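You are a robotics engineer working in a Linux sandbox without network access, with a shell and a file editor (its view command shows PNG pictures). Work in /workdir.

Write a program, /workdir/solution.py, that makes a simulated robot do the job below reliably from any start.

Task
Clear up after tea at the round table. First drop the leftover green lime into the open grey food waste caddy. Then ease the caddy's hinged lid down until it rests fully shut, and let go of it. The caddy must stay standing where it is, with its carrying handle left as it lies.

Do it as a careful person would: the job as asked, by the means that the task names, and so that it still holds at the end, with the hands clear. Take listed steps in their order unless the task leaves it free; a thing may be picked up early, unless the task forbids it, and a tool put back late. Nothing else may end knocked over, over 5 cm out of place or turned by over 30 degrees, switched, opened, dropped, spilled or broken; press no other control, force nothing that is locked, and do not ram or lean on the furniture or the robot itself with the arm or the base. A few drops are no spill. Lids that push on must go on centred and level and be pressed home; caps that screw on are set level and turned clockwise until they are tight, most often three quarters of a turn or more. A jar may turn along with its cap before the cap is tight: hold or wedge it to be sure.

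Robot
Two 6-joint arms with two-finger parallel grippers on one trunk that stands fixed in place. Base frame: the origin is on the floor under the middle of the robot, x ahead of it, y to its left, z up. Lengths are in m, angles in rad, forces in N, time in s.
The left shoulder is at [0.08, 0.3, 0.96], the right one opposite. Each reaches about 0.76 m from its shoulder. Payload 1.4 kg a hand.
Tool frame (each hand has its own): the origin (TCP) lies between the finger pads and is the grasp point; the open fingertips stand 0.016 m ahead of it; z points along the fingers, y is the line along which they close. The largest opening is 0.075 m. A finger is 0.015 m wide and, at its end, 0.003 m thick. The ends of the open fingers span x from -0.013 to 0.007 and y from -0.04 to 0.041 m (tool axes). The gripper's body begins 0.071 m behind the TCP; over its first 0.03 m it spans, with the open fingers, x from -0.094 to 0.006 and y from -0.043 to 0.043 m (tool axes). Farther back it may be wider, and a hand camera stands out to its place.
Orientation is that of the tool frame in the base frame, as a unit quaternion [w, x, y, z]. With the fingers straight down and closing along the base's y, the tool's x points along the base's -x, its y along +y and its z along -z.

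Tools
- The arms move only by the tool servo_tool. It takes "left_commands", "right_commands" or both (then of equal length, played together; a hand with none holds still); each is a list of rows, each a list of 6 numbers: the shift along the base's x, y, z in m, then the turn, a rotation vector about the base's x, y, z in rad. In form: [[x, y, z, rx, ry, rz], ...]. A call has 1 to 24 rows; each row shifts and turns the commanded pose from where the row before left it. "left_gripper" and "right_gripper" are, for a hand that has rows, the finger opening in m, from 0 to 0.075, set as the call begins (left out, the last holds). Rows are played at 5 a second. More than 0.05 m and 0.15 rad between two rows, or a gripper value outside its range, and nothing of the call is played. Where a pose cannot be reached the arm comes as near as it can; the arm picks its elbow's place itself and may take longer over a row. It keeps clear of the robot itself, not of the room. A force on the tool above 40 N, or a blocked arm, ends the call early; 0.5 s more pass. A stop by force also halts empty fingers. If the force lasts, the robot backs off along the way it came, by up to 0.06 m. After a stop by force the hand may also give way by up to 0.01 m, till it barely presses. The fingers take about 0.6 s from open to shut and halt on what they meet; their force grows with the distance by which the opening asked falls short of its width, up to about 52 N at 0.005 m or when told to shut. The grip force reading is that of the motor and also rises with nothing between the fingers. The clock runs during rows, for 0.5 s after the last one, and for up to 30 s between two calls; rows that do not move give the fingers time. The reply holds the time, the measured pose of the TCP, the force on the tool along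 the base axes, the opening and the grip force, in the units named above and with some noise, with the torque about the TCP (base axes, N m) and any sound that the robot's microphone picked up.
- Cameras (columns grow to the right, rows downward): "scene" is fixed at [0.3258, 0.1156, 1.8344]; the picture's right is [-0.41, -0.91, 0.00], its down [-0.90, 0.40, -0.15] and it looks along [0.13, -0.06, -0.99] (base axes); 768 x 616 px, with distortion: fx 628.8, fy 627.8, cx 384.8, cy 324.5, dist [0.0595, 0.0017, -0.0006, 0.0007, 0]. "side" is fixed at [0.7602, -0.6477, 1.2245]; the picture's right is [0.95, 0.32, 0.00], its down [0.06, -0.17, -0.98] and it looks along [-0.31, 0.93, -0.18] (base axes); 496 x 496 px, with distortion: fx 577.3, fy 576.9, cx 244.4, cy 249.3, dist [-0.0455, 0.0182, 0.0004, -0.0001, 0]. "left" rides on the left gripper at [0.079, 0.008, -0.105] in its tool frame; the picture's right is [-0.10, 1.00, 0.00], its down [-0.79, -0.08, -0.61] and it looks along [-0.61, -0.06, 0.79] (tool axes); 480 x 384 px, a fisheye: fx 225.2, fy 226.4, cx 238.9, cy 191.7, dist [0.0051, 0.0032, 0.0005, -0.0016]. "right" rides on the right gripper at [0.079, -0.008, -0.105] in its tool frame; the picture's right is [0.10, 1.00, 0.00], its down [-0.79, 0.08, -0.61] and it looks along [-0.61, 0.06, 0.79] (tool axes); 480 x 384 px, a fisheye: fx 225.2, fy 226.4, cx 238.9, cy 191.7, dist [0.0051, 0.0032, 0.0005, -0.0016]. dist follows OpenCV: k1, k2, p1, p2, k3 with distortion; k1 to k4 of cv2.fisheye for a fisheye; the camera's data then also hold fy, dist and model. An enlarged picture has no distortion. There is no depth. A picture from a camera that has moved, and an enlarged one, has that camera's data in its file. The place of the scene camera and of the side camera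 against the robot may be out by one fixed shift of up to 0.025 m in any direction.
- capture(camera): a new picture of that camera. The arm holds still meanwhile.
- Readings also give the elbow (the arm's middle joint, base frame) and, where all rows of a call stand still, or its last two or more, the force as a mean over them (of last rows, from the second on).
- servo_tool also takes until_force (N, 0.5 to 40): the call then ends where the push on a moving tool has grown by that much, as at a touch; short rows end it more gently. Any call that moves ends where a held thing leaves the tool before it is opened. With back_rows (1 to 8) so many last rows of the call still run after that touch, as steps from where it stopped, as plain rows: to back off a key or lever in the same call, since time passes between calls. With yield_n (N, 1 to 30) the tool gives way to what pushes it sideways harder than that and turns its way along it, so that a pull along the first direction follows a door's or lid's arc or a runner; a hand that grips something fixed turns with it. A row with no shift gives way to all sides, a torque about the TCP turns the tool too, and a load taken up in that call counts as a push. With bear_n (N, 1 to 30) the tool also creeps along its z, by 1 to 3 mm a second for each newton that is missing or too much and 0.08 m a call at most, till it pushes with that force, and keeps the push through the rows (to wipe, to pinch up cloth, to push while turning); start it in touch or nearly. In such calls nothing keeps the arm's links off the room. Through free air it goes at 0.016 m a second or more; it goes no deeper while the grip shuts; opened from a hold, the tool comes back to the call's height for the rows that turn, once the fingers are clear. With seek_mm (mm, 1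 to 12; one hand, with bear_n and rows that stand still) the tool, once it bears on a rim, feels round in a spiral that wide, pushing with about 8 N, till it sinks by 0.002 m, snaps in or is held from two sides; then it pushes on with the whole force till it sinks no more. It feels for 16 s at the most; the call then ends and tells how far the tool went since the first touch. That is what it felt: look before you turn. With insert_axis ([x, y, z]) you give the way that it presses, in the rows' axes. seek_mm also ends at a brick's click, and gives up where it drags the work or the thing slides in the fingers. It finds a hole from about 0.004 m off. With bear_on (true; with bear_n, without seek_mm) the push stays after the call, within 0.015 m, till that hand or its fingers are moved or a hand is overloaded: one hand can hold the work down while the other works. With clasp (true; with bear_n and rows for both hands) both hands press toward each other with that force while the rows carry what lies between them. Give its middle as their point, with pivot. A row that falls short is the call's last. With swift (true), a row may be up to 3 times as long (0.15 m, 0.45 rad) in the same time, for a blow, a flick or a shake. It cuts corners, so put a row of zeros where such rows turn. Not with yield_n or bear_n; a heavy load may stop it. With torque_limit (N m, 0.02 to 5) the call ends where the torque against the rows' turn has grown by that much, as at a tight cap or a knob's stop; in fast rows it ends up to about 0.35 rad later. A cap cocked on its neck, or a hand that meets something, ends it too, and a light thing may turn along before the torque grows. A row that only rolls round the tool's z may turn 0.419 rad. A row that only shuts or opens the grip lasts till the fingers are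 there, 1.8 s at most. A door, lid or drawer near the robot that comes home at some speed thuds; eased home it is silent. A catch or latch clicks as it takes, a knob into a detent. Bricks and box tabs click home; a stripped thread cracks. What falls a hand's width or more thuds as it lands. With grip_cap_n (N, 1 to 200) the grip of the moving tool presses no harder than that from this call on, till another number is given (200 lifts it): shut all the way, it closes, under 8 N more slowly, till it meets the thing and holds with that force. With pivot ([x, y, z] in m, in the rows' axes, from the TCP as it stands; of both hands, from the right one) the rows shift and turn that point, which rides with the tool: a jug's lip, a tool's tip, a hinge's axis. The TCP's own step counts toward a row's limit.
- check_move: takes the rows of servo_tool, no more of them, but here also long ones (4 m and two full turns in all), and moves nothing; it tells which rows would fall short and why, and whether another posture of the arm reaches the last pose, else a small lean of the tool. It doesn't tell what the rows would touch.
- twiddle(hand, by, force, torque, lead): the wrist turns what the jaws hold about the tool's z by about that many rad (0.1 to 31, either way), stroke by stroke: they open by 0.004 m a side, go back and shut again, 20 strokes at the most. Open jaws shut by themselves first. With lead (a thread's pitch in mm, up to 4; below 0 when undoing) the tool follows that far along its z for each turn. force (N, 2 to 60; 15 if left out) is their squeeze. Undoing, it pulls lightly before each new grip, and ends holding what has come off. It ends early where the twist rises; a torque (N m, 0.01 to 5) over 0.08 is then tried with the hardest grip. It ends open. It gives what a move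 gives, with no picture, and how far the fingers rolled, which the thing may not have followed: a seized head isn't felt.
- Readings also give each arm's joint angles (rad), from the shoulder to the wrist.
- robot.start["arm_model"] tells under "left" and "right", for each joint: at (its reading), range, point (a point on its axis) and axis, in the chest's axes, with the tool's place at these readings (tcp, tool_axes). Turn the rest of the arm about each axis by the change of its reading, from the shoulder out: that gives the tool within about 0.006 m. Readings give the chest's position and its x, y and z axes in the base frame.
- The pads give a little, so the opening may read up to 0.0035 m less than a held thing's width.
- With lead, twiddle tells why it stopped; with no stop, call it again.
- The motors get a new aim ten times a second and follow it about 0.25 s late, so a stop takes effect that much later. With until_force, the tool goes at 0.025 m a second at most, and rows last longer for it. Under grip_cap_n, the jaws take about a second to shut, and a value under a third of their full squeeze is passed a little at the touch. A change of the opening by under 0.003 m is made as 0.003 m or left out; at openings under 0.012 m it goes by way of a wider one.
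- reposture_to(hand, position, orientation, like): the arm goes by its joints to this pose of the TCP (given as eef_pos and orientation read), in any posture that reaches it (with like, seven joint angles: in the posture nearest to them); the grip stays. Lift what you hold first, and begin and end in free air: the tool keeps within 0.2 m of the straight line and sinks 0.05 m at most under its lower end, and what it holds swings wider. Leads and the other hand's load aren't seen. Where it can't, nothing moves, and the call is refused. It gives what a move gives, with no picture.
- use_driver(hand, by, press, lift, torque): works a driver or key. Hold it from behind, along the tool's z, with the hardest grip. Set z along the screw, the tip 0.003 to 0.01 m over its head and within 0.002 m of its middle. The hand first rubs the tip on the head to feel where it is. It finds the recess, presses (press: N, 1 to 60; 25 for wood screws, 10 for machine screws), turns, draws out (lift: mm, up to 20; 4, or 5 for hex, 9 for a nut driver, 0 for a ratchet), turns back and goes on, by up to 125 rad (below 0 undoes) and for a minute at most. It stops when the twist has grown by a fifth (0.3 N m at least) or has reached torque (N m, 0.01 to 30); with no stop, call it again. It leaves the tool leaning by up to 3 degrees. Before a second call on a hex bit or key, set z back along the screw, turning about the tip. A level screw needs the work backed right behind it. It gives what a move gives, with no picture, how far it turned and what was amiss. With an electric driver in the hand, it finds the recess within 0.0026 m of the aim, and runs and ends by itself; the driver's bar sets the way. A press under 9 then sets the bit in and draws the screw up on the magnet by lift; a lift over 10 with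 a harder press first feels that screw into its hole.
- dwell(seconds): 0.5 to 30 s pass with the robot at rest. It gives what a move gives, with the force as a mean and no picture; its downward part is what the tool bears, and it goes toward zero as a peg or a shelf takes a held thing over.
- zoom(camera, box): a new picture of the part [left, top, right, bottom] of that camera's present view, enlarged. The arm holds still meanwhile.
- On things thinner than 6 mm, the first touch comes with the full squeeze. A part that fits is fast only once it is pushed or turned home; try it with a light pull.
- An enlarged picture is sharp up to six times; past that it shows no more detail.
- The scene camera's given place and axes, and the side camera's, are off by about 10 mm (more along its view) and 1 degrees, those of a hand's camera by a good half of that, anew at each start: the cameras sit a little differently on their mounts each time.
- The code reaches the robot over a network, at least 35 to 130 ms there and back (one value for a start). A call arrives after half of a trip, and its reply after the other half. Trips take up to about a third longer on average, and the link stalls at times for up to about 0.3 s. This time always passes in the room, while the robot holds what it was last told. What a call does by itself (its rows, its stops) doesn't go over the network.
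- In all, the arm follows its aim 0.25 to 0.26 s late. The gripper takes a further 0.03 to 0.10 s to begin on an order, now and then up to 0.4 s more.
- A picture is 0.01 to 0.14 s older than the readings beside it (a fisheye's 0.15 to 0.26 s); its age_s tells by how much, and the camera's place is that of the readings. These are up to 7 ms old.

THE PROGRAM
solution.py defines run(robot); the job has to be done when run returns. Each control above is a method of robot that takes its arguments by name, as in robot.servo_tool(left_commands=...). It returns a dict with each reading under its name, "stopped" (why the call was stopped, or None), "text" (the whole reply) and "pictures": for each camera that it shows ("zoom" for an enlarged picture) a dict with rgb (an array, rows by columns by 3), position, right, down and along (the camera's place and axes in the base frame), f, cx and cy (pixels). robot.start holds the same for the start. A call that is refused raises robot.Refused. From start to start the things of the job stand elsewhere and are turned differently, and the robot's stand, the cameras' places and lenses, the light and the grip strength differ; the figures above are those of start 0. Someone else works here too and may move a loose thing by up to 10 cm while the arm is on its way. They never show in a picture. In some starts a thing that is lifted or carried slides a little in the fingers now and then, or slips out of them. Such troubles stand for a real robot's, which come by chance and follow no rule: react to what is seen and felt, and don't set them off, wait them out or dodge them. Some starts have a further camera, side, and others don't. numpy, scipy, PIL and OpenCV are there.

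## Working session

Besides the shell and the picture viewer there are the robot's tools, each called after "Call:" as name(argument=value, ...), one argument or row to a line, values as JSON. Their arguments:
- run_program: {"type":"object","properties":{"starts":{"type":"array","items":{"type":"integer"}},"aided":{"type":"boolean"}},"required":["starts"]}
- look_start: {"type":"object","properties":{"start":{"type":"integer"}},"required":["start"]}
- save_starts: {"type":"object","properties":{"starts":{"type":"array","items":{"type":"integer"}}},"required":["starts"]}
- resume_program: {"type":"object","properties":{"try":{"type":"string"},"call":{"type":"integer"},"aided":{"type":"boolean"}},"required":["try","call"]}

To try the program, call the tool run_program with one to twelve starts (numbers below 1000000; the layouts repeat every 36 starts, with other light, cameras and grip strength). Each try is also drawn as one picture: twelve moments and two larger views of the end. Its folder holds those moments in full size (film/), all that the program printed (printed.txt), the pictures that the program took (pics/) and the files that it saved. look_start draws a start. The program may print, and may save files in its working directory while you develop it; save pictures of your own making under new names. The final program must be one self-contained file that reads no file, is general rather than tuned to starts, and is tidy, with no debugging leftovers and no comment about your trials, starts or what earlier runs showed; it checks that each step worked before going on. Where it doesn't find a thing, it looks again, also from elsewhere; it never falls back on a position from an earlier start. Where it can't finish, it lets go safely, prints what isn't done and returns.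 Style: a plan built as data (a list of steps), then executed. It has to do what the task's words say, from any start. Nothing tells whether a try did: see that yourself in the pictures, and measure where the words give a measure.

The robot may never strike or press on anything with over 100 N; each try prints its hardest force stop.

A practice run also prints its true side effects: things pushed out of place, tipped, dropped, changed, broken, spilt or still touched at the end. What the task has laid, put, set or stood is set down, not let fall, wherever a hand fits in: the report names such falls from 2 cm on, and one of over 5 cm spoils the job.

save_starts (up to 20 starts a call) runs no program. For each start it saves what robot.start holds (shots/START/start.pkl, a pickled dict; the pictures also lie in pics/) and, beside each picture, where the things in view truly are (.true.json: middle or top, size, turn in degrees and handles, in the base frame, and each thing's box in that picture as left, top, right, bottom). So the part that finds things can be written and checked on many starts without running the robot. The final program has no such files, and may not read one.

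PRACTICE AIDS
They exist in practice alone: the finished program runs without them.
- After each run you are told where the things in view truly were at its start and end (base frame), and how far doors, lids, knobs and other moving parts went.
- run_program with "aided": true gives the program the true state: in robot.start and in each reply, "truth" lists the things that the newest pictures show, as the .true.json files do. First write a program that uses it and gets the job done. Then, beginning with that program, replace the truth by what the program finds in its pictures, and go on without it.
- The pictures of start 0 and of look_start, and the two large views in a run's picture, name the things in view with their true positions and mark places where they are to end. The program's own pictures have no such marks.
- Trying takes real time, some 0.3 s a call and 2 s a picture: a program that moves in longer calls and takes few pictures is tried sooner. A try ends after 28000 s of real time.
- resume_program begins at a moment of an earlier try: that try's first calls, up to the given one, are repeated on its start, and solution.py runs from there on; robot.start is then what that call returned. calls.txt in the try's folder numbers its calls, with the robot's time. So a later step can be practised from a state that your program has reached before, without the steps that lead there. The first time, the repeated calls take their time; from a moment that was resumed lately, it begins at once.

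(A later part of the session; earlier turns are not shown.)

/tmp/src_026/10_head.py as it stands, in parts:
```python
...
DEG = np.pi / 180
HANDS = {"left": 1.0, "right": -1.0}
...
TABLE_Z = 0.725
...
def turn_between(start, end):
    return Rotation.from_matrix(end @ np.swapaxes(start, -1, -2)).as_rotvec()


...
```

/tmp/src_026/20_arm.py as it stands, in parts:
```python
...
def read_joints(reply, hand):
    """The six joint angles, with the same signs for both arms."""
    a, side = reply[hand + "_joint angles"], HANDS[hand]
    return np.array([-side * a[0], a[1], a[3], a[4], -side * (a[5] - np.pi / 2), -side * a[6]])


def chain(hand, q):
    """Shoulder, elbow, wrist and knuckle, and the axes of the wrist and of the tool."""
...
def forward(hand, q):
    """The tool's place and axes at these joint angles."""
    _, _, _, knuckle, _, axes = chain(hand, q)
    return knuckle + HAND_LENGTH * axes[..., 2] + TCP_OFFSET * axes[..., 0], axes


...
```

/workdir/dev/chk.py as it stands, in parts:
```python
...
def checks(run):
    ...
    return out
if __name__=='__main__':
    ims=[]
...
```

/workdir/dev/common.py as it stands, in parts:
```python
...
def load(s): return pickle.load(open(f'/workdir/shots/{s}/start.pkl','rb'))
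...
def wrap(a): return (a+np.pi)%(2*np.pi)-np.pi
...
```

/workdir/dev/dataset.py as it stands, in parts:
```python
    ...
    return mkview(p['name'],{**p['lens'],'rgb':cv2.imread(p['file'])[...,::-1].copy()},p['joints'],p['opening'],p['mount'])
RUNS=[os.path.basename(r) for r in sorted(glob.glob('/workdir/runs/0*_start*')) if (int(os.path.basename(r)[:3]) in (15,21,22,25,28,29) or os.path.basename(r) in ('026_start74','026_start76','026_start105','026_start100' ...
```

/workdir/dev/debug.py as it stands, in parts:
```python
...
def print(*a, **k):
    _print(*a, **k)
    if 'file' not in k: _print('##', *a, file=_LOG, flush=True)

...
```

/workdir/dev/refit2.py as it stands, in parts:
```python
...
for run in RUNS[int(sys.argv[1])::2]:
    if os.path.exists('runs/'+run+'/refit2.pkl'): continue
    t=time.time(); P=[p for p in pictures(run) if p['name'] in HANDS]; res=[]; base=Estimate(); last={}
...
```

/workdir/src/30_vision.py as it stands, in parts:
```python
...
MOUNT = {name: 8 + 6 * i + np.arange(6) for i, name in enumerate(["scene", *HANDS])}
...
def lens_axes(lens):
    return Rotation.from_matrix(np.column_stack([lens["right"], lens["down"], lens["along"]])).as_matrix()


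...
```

```bash
cd /workdir; python - <<'EOF'
exec(open('/workdir/dev/dataset.py').read())
E=[];M=[]
for s in sorted(int(s) for s in os.listdir('shots')):
    d=load(s)
    for h in ['left']:
        p,a=forward(h,read_joints(d,h)); o=d[h+'_orientation']; R=Rotation.from_quat([*o[1:],o[0]]).as_matrix(); L=d['pictures'][h]
        E.append(np.r_[(np.array(d[h+'_eef_pos'])-p)*1000,turn_between(a,R)/DEG]); M.append(np.r_[(np.array(L['position'])-d[h+'_eef_pos'])@R*1000,Rotation.from_matrix(R.T@lens_axes(L)).as_rotvec()/DEG])
print('eef-fk',np.mean(E,0),np.std(E,0)); print('mount',np.mean(M,0),np.std(M,0)); print(np.array(M)[[3,39,51,52,53]])
exec(open('/workdir/dev/chk.py').read().split("if __name__")[0])
for run in ('029_start109','029_start53'):
  for d in checks('runs/'+run):
    h=d['name']; p,a=forward(h,d['joints'][h]); L=d['lens']
    print(run,d['n'],h,((np.array(L['position'])-p)@a-d['mount'][0])*1000,turn_between(a@d['mount'][1],lens_axes(L))/DEG)
EOF
```

```text
eef-fk [ 0.018  0.005  0.275 -0.002  0.01  -0.018] [0.237 0.283 0.237 0.054 0.064 0.056]
mount [  79.1      7.992 -105.072  -28.433  -31.362   91.764] [1.197 1.142 0.618 0.081 0.066 0.061]
[[  77.617    8.206 -104.87   -28.489  -31.339   91.756]
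 [  78.119    9.555 -105.381  -28.293  -31.381   91.772]
 [  80.71     8.379 -105.173  -28.442  -31.399   91.703]
 [  79.73     9.509 -105.2    -28.293  -31.385   91.753]
 [  77.618    8.715 -105.055  -28.351  -31.384   91.696]]
029_start109 9 left [0. 0. 0.] [0. 0. 0.]
029_start109 9 right [0. 0. 0.] [0. 0. 0.]
029_start109 16 left [-1.216 -0.947 -0.155] [-0.051 -0.053 -0.185]
029_start109 21 left [-0.996 -0.85  -0.158] [-0.134  0.017 -0.   ]
029_start109 33 right [-0.587  0.033 -0.249] [-0.109 -0.124 -0.115]
029_start109 36 right [-0.167  0.492  0.147] [ 0.019  0.054 -0.015]
029_start109 42 right [ 0.303 -0.375  0.079] [-0.043 -0.131 -0.08 ]
029_start109 45 right [1.271 0.18  0.127] [ 0.003 -0.094  0.038]
029_start109 48 right [0.955 0.397 0.518] [ 0.054 -0.044  0.139]
029_start109 55 right [ 1.592  0.503 -0.044] [ 0.003 -0.041  0.055]
029_start53 9 left [0. 0. 0.] [-0. -0.  0.]
029_start53 9 right [0. 0. 0.] [ 0.  0. -0.]
029_start53 16 left [-0.082 -0.843 -0.154] [ 0.074  0.062 -0.131]
029_start53 21 left [-0.384 -0.532  0.064] [ 0.006 -0.015 -0.015]
029_start53 37 right [-0.496 -0.395 -0.798] [ 0.097 -0.197 -0.117]
029_start53 40 right [-0.001 -0.3   -0.11 ] [ 0.04  -0.073 -0.123]
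029_start53 46 right [-0.672  0.135 -0.263] [ 0.003 -0.073 -0.041]
029_start53 49 right [-0.749  0.182 -0.498] [-0.027  0.001 -0.081]
029_start53 52 right [-0.868  0.164 -0.666] [-0.066  0.054 -0.104]
029_start53 59 right [-0.654  0.441 -0.291] [0.073 0.145 0.01 ]
```

```bash
cd /workdir; sed -i "s/in (15,21,22,25,28,29)/in (15,21,22,28,29)/" dev/dataset.py
cat > dev/regress.py <<'EOF'
exec(open('/workdir/dev/dataset.py').read())
from scipy.optimize import minimize
def energy(h,q):
    sh,el,wr,kn,pit,ax=chain(h,q); hand=kn+0.075*ax[:,2]
    return 9.81*(1.3*(sh+el)[2]/2+1.1*(el+wr)[2]/2+0.45*(wr+kn)[2]/2+0.8*hand[2]+0.06*(kn+0.06*ax[:,2]+0.12*ax[:,0])[2])
def torque(h,q): return -np.array([energy(h,q+e)-energy(h,q-e) for e in 1e-4*np.eye(6)])/2e-4
DATA=[]
for run in RUNS:
    f='runs/'+run+'/refit2.pkl'
    if not os.path.exists(f): continue
    bx,bc,res=pickle.load(open(f,'rb'))
    for h in HANDS:
        R=[r for r in res if r['name']==h and r['m']>=0.57 and r['count']>=60]
        for r in R: r['tau']=torque(h,r['q'])
        if len(R)>=3: DATA.append((run,h,bx[MOUNT[h]],bc[np.ix_(MOUNT[h],MOUNT[h])],R))
Q0=np.array([0,20,100,30,0,0])*DEG
def features(r,kinds):
    cols=[];names=[]
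    for k in kinds:
        v={'one':np.ones(6),'slope':r['q']-Q0,'tau':r['tau'],'sgn':np.tanh(r['tau']/0.05),'sin':np.sin(r['q']),'cos':np.cos(r['q']),'sin2':np.sin(2*r['q']),'cos2':np.cos(2*r['q'])}[k]; cols.append(np.diag(v))
    return np.hstack(cols) if cols else np.zeros((6,0))
def system(item,fixed,random,sds,noise,mscale=1):
    """information form over [global, random, mount(6), yaw]; per picture noise integrated out"""
    run,h,m0,mc,R=item; G=6*len(fixed); N=G+6*len(random)+7; H=np.zeros((N,N)); b=np.zeros(N); c=0
    for r in R:
        A=np.zeros((17,N)); A[2,-1]=1; A[5:11,-7:-1]=np.eye(6); A[11:,:G]=features(r,fixed); A[11:,G:-7]=features(r,random)
        y0=np.r_[r['caddy'],TABLE_Z,r['lid'],m0,np.zeros(6)]-r['x'][r['free']]; y0[2]=wrap(y0[2])
        S=np.diag(np.r_[0.0007,0.0007,0.1*DEG,0.0005,0.3*DEG,np.full(3,0.0005),np.full(3,0.05*DEG),noise]**2)
        T,g=r['told'],r['g']; W=np.linalg.inv(np.eye(17)+T@S); T2=W@T; g2=W@g
        c+=0.5*np.linalg.slogdet(W)[1]+0.5*g@S@g2-0.5*y0@T2@y0+g2@y0
        H+=A.T@T2@A; b+=A.T@(g2-T2@y0)
    P=np.zeros((N-G,N-G)); P[:-7,:-7]=np.diag(np.concatenate([np.zeros(0),*sds])**2); P[-7:-1,-7:-1]=mc*mscale; P[-1,-1]=(0.35*DEG)**2
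    C=np.linalg.inv(np.linalg.inv(P)+H[G:,G:]); c+=0.5*(np.linalg.slogdet(C)[1]-np.linalg.slogdet(P)[1])+0.5*b[G:]@C@b[G:]
    return H[:G,:G]-H[:G,G:]@C@H[G:,:G],b[:G]-H[:G,G:]@C@b[G:],c
def evidence(fixed,random,sds,noise,mscale=1):
    out=[system(i,fixed,random,sds,noise,mscale) for i in DATA]; H=sum(o[0] for o in out)+np.eye(6*len(fixed))/(0.05)**2; b=sum(o[1] for o in out); g=np.linalg.solve(H,b)
    return sum(o[2] for o in out)+0.5*b@g-0.5*np.linalg.slogdet(H*0.05**2)[1],g,np.sqrt(np.diag(np.linalg.inv(H)))
if __name__=='__main__':
    print(len(DATA),sum(len(d[4]) for d in DATA))
    for fixed,random in [(['one'],['one']),(['one','tau'],['one']),(['one','slope'],['one']),(['one','tau','slope'],['one']),(['one','tau'],['one','slope']),(['one','tau'],['one','sin','cos']),(['one','tau'],['one','sin2','cos2']),(['one','tau','sgn'],['one','slope'])]:
        def unpack(p): p=np.exp(p)*DEG; return [np.repeat(p[2*i:2*i+2],3) for i in range(len(random))],np.repeat(p[-3:-1],3),p[-1]/DEG
        o=minimize(lambda p:-evidence(fixed,random,*unpack(p))[0],np.r_[np.zeros(2*len(random)),-1.5,-1.5,0],method='L-BFGS-B',options=dict(maxiter=12,eps=1e-3))
        e,g,sd=evidence(fixed,random,*unpack(o.x)); print(fixed,random,'%.1f'%e,np.exp(o.x))
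        for i,k in enumerate(fixed): print('    ',k,(g[6*i:6*i+6]/DEG).round(2),'+-',(sd[6*i:6*i+6]/DEG).round(2),flush=True)
EOF
export OMP_NUM_THREADS=1 OPENBLAS_NUM_THREADS=1
(timeout 400 python dev/refit2.py 0 > /tmp/t0.txt 2>&1 &  timeout 400 python dev/refit2.py 1 > /tmp/t1.txt 2>&1; wait); cat /tmp/t0.txt /tmp/t1.txt | wc -l; timeout 400 python dev/regress.py
```

```text
12
27 150
['one'] ['one'] -1525.9 [0.71  1.529 0.274 0.374 4.67 ]
     one [ 0.02 -0.14  0.43 -0.37  0.04 -0.87] +- [0.15 0.16 0.17 0.32 0.31 0.34]
['one', 'tau'] ['one'] -1535.9 [0.71  1.538 0.276 0.366 4.739]
     one [ 0.02 -0.4   0.64 -0.54  0.05 -0.85] +- [0.15 0.24 0.4  0.33 0.31 0.34]
     tau [ 0.    0.03 -0.05  0.26 -0.5  -1.59] +- [2.86 0.02 0.08 0.14 0.34 1.4 ]
['one', 'slope'] ['one'] -1529.3 [0.752 1.584 0.271 0.373 2.854]
     one [ 0.12 -0.24  0.46 -0.34  0.05 -0.78] +- [0.15 0.16 0.18 0.33 0.32 0.34]
     slope [ 0.48  0.23  0.04 -0.16  0.44 -0.04] +- [0.1  0.17 0.13 0.11 0.12 0.08]
['one', 'tau', 'slope'] ['one'] -1538.9 [0.752 1.587 0.271 0.373 2.731]
     one [ 0.12 -0.73  0.39 -0.41  0.04 -0.79] +- [0.15 0.7  0.59 0.35 0.32 0.34]
     tau [ 0.    0.06  0.01  0.12 -0.11 -2.99] +- [2.86 0.09 0.12 0.22 0.58 1.98]
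     slope [ 0.47 -0.13  0.13 -0.08  0.4  -0.16] +- [0.1  0.64 0.18 0.18 0.2  0.11]
['one', 'tau'] ['one', 'slope'] -1516.4 [0.803 1.591 0.576 0.337 0.197 0.364 1.677]
     one [ 0.07 -0.69  0.68 -0.52  0.09 -0.86] +- [0.16 0.27 0.42 0.34 0.32 0.33]
     tau [ 0.    0.05 -0.04  0.23 -0.14 -2.16] +- [2.86 0.03 0.08 0.16 0.42 1.61]
['one', 'tau'] ['one', 'sin', 'cos'] -1513.8 [0.569 1.598 0.655 0.452 0.598 0.21  0.192 0.355 1.462]
     one [ 0.08 -0.67  0.72 -0.51  0.1  -0.85] +- [0.16 0.28 0.41 0.35 0.32 0.33]
     tau [ 0.    0.05 -0.03  0.21 -0.06 -2.25] +- [2.86 0.03 0.08 0.16 0.44 1.62]
['one', 'tau'] ['one', 'sin2', 'cos2'] -1505.0 [0.741 1.604 0.059 0.389 0.545 0.122 0.178 0.348 1.246]
     one [ 0.04 -0.51  0.59 -0.5   0.08 -0.85] +- [0.15 0.3  0.38 0.34 0.32 0.33]
     tau [ 0.    0.03  0.01  0.14 -0.11 -1.48] +- [2.86 0.03 0.07 0.15 0.45 1.49]
['one', 'tau', 'sgn'] ['one', 'slope'] -1524.2 [0.802 1.589 0.588 0.353 0.195 0.366 1.676]
     one [ 0.07 -0.34  0.33 -0.54  0.08 -0.86] +- [0.16 2.03 2.04 0.35 0.32 0.33]
     tau [ 0.    0.05 -0.04  0.29  0.78 -0.39] +- [2.86 0.03 0.08 0.27 0.81 2.76]
     sgn [ 0.   -0.34  0.33 -0.05 -0.21 -0.17] +- [2.86 2.03 2.04 0.16 0.17 0.22]
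```

```bash
cd /workdir; ls; ls dev src; cat src/10_head.py src/20_arm.py
```

```text
__pycache__
dev
pics
runs
shots
solution.py
src
start0
dev:
a.png
b.png
base.py
build.sh
chk.py
common.py
dataset.py
debug.py
e1.py
e2.py
e3.py
e4.py
e5.py
e6.py
e7.py
e8.py
ed.py
fitfinger.py
fits.py
fitsag.py
fitshape.py
kin.py
lib.py
mkfaults.py
mock.py
ov.py
ov2.py
refit.py
refit2.py
regress.py
s0.png
s1.png
s2.png
scene_fit.pkl
sheet.py
summ.py
t_16.py
t_cand.py
t_cups.py
t_fits.py
t_hand.py
t_lime.py
t_lime2.py
t_lime3.py
t_lime4.py
t_lime5.py
t_moved.py
t_ov.py
t_plan.py
t_probe.py
t_probe2.py
t_probe3.py
t_rest.py
t_scene.py
t_spot.py
t_thorough.py
t_unseen.py
tab.py
watchdog.py
x_faults.py
x_grip.py

src:
10_head.py
20_arm.py
30_vision.py
40_plan.py
50_job.py
60_steps.py
"""Drop the lime into the food waste caddy, ease its lid down and press it shut.

One estimate holds the caddy's pose together with the errors of the cameras and of the arms'
joint readings. Each picture refines it by matching the known outlines of the caddy and of the
fingers. Moves are planned on a model of the arms that is kept clear of the things on the table.
"""
import copy

import cv2
import numpy as np
from scipy.ndimage import binary_fill_holes
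from scipy.spatial.distance import cdist
from scipy.spatial.transform import Rotation

UP = np.array([0.0, 0.0, 1.0])
DEG = np.pi / 180
HANDS = {"left": 1.0, "right": -1.0}

# The things of the job. The caddy's frame: origin on the table under its middle, y to the hinge.
TABLE_Z = 0.725
LIME_RADIUS, LIME_Z = 0.024, 0.022
CUP_RADIUS, CUP_HEIGHT = 0.041, 0.059
RIM_HALF, RIM_CORNER, RIM_Z, RIM_WIDTH, RIM_DEPTH = np.array([0.108, 0.095]), 0.04, 0.188, 0.0084, 0.009
WALL_TOP, WALL_FOOT = 0.0062, 0.021
LID_THICK, LID_OPEN, LID_ON_CATCH = 0.0125, 108 * DEG, 2.5 * DEG
HINGE = np.array([0.0, 0.095, 0.189])
HANDLE_HALF, HANDLE_BACK, HANDLE_Z, HANDLE_RADIUS = 0.113, 0.126, 0.156, 0.008


class Failed(Exception):
    """A step could not be done."""


# ---------------------------------------------------------------- geometry

def unit(v):
    return v / np.maximum(np.linalg.norm(v, axis=-1, keepdims=True), 1e-12)


def turn(vector):
    return Rotation.from_rotvec(vector).as_matrix()


def turn_between(start, end):
    return Rotation.from_matrix(end @ np.swapaxes(start, -1, -2)).as_rotvec()


def about(axis, angle):
    """Rotations about axis 0, 1 or 2, for any array of angles."""
    angle = np.asarray(angle, float)
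    i, j = (axis + 1) % 3, (axis + 2) % 3
    matrix = np.zeros(angle.shape + (3, 3))
    matrix[..., axis, axis] = 1.0
    matrix[..., i, i] = matrix[..., j, j] = np.cos(angle)
    matrix[..., j, i] = np.sin(angle)
    matrix[..., i, j] = -np.sin(angle)
    return matrix


def rim_ring(inset, z):
    """Points round the caddy's rounded rectangle, set in from the rim's outer edge."""
    points = []
    for quarter, signs in enumerate([(1, 1), (-1, 1), (-1, -1), (1, -1)]):
        angles = (quarter + np.linspace(0, 1, 6)) * np.pi / 2
        points.append((RIM_HALF - RIM_CORNER) * signs
                      + (RIM_CORNER - inset) * np.column_stack([np.cos(angles), np.sin(angles)]))
    ring = np.vstack(points)
    return np.column_stack([ring, np.full(len(ring), z)])


def swing(points, angle):
    """Points of the shut lid, in the caddy's frame, with the lid opened by the angle."""
    y, z = points[..., 1] - HINGE[1], points[..., 2] - HINGE[2]
    cos, sin = np.cos(angle), np.sin(angle)
    return np.stack(np.broadcast_arrays(points[..., 0], HINGE[1] + cos * y + sin * z, HINGE[2] + cos * z - sin * y), -1)


def beyond_rim(points):
    """Horizontal distance outside the rim's outer edge, in the caddy's frame."""
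    d = np.abs(points[..., :2]) - (RIM_HALF - RIM_CORNER)
    return np.linalg.norm(np.maximum(d, 0), axis=-1) + np.minimum(d.max(-1), 0) - RIM_CORNER


def slab_distance(sideways, z, low, high):
    upright = np.maximum(low - z, z - high)
    return (np.hypot(np.maximum(sideways, 0), np.maximum(upright, 0))
            + np.minimum(np.maximum(sideways, upright), 0))


def body_distance(points, hollow=False):
    sideways, z = beyond_rim(points), points[..., 2]
    wall, rim = sideways + np.interp(z, [0, RIM_Z], [WALL_FOOT, WALL_TOP]), sideways
    if hollow:
        wall, rim = np.maximum(wall, WALL_TOP - RIM_WIDTH - wall), np.maximum(rim, -RIM_WIDTH - rim)
    return np.minimum(slab_distance(wall, z, 0, RIM_Z), slab_distance(rim, z, RIM_Z - RIM_DEPTH, RIM_Z))


def handle_distance(points):
    x, y = np.abs(points[..., 0]) - HANDLE_HALF, points[..., 1] - HANDLE_BACK
    leg = np.hypot(x, np.maximum(np.maximum(y, -HANDLE_BACK - y), 0))
    return np.hypot(np.minimum(leg, np.hypot(y, np.maximum(x, 0))), points[..., 2] - HANDLE_Z) - HANDLE_RADIUS


def lid_distance(points, angle):
    shut = swing(points, -angle)
    return slab_distance(beyond_rim(shut), shut[..., 2], HINGE[2], HINGE[2] + LID_THICK)


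# ---------------------------------------------------------------- the arms

UPPER_ARM, FOREARM, FOREARM_BEND = 0.264, 0.2522, 0.2402
WRIST_LENGTH, HAND_LENGTH, TCP_OFFSET = 0.074, 0.1666, 0.044
JOINT_LOW = np.array([-1.4, -1.536, 0.035, -1.536, -1.536, -2.059])
JOINT_HIGH = np.array([1.4, 2.059, 3.054, 1.536, 1.536, 2.059])
EASY_LOW, EASY_HIGH = JOINT_LOW + [0.2, 0.2, 0.7, 0.2, 0.2, 0.2], JOINT_HIGH - 0.2
PLATE_FRONT, PLATE_TOP = 0.175, 0.865
FULLY_OPEN = 0.075
FINGERTIP, CAMERA = np.array([0.0, 0.0, 0.013]), np.array([0.079, 0.0, -0.105])
STIFFNESS = np.array([80.0, 80.0, 80.0, 10.0, 10.0, 10.0])
FRICTION = np.array([0.16, 0.6, 0.42, 0.4, 0.33, 0.3]) * DEG
LEVER = np.array([0.6, 0.6, 0.45, 0.3, 0.22, 0.12])

# Balls [x, y, z, radius] in the tool's frame; a finger's y counts from its inner face.
FINGER_BALLS = np.array(
    [[x, radius, z, radius] for z, radius, xs in [
        (0.013, 0.002, (0.004, -0.003)), (0.003, 0.0026, (0.004, -0.010)),
        (-0.008, 0.0035, (0.003, -0.008, -0.019)), (-0.020, 0.0055, (0.002, -0.014, -0.029)),
        (-0.034, 0.0085, (-0.001, -0.020, -0.038)), (-0.054, 0.012, (-0.005, -0.027, -0.05, -0.07))] for x in xs])
HAND_BALLS = np.array(
    [[x, y, -0.078, 0.016] for x in (-0.008, -0.032, -0.056, -0.080) for y in (-0.03, 0.0, 0.03)]
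    + [[-0.044, 0.0, z, 0.034] for z in (-0.105, -0.135, -0.165)]
    + [[-0.082, 0.0, -0.102, 0.02], [0.015, 0.0, -0.107, 0.008], [0.045, 0.0, -0.107, 0.008],
       [0.084, 0.0, -0.112, 0.021]])
FINGERS = 2 * len(FINGER_BALLS)


def shoulder_axis(hand):
    return np.array([0.06, 0.3 * HANDS[hand], 0.96])


def read_joints(reply, hand):
    """The six joint angles, with the same signs for both arms."""
    a, side = reply[hand + "_joint angles"], HANDS[hand]
    return np.array([-side * a[0], a[1], a[3], a[4], -side * (a[5] - np.pi / 2), -side * a[6]])


def chain(hand, q):
    """Shoulder, elbow, wrist and knuckle, and the axes of the wrist and of the tool."""
    yawed = about(2, q[..., 0])
    shoulder = shoulder_axis(hand) + 0.02 * yawed[..., 0]
    elbow = shoulder + UPPER_ARM * (yawed @ about(1, q[..., 1]))[..., 2]
    wrist = elbow + FOREARM * (yawed @ about(1, q[..., 1] + q[..., 2] - FOREARM_BEND))[..., 2]
    pitched = yawed @ about(1, q[..., 1:4].sum(-1))
    knuckle = wrist + WRIST_LENGTH * pitched[..., 2]
    return shoulder, elbow, wrist, knuckle, pitched, pitched @ about(0, q[..., 4]) @ about(2, q[..., 5])


def forward(hand, q):
    """The tool's place and axes at these joint angles."""
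    _, _, _, knuckle, _, axes = chain(hand, q)
    return knuckle + HAND_LENGTH * axes[..., 2] + TCP_OFFSET * axes[..., 0], axes


def inverse(hand, place, axes):
    """Joint angles for tool poses, and the room left to the joints' ends and to full stretch."""
    knuckle = place - HAND_LENGTH * axes[..., 2] - TCP_OFFSET * axes[..., 0] - shoulder_axis(hand)
    yaw = np.arctan2(knuckle[..., 1], knuckle[..., 0])
    local = about(2, -yaw) @ axes
    pitch = (np.arctan2(local[..., 0, 2], local[..., 2, 2]) + np.pi / 2) % (2 * np.pi) - np.pi / 2
    out = np.hypot(knuckle[..., 0], knuckle[..., 1]) - 0.02 - WRIST_LENGTH * np.sin(pitch)
    high = knuckle[..., 2] - WRIST_LENGTH * np.cos(pitch)
    span = np.hypot(out, high)
    bend = np.arccos(np.clip((span ** 2 - UPPER_ARM ** 2 - FOREARM ** 2) / (2 * UPPER_ARM * FOREARM), -1, 1))
    lift = np.arctan2(out, high) - np.arctan2(FOREARM * np.sin(bend), UPPER_ARM + FOREARM * np.cos(bend))
    q = np.stack([yaw, lift, bend + FOREARM_BEND, pitch - lift - bend - FOREARM_BEND,
                  -np.arcsin(np.clip(local[..., 1, 2], -1, 1)),
                  np.arctan2(local[..., 1, 0], local[..., 1, 1])], -1)
    room = np.minimum(q - JOINT_LOW, JOINT_HIGH - q).min(-1)
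    return q, np.minimum(room, 10 * (UPPER_ARM + FOREARM - span))


def arm_balls(hand, q, opening, load=False):
    """Centres and radii of balls that stand for the arm; the two fingers come first."""
    shoulder, elbow, wrist, knuckle, pitched, axes = chain(hand, q)
    finger = FINGER_BALLS + [0, opening / 2, 0, 0]
    tool = np.vstack([finger, finger * [1, -1, 1, 1], HAND_BALLS] + [[0, 0, 0, 1.2 * LIME_RADIUS]] * load)
    centres = knuckle[..., None, :] + (tool[:, :3] + [TCP_OFFSET, 0, HAND_LENGTH]) @ np.swapaxes(axes, -1, -2)
    links = [knuckle - 0.055 * pitched[..., 0], wrist, (wrist + knuckle) / 2 - 0.03 * pitched[..., 0]]
    links += [wrist + t * (elbow - wrist) for t in (0.2, 0.4, 0.6, 0.8, 1.0)]
    links += [elbow + t * (shoulder - elbow) for t in (0.25, 0.5, 0.75)]
    return (np.concatenate([centres, np.stack(links, -2)], -2),
            np.concatenate([tool[:, 3], np.full(len(links), 0.047)]))
```

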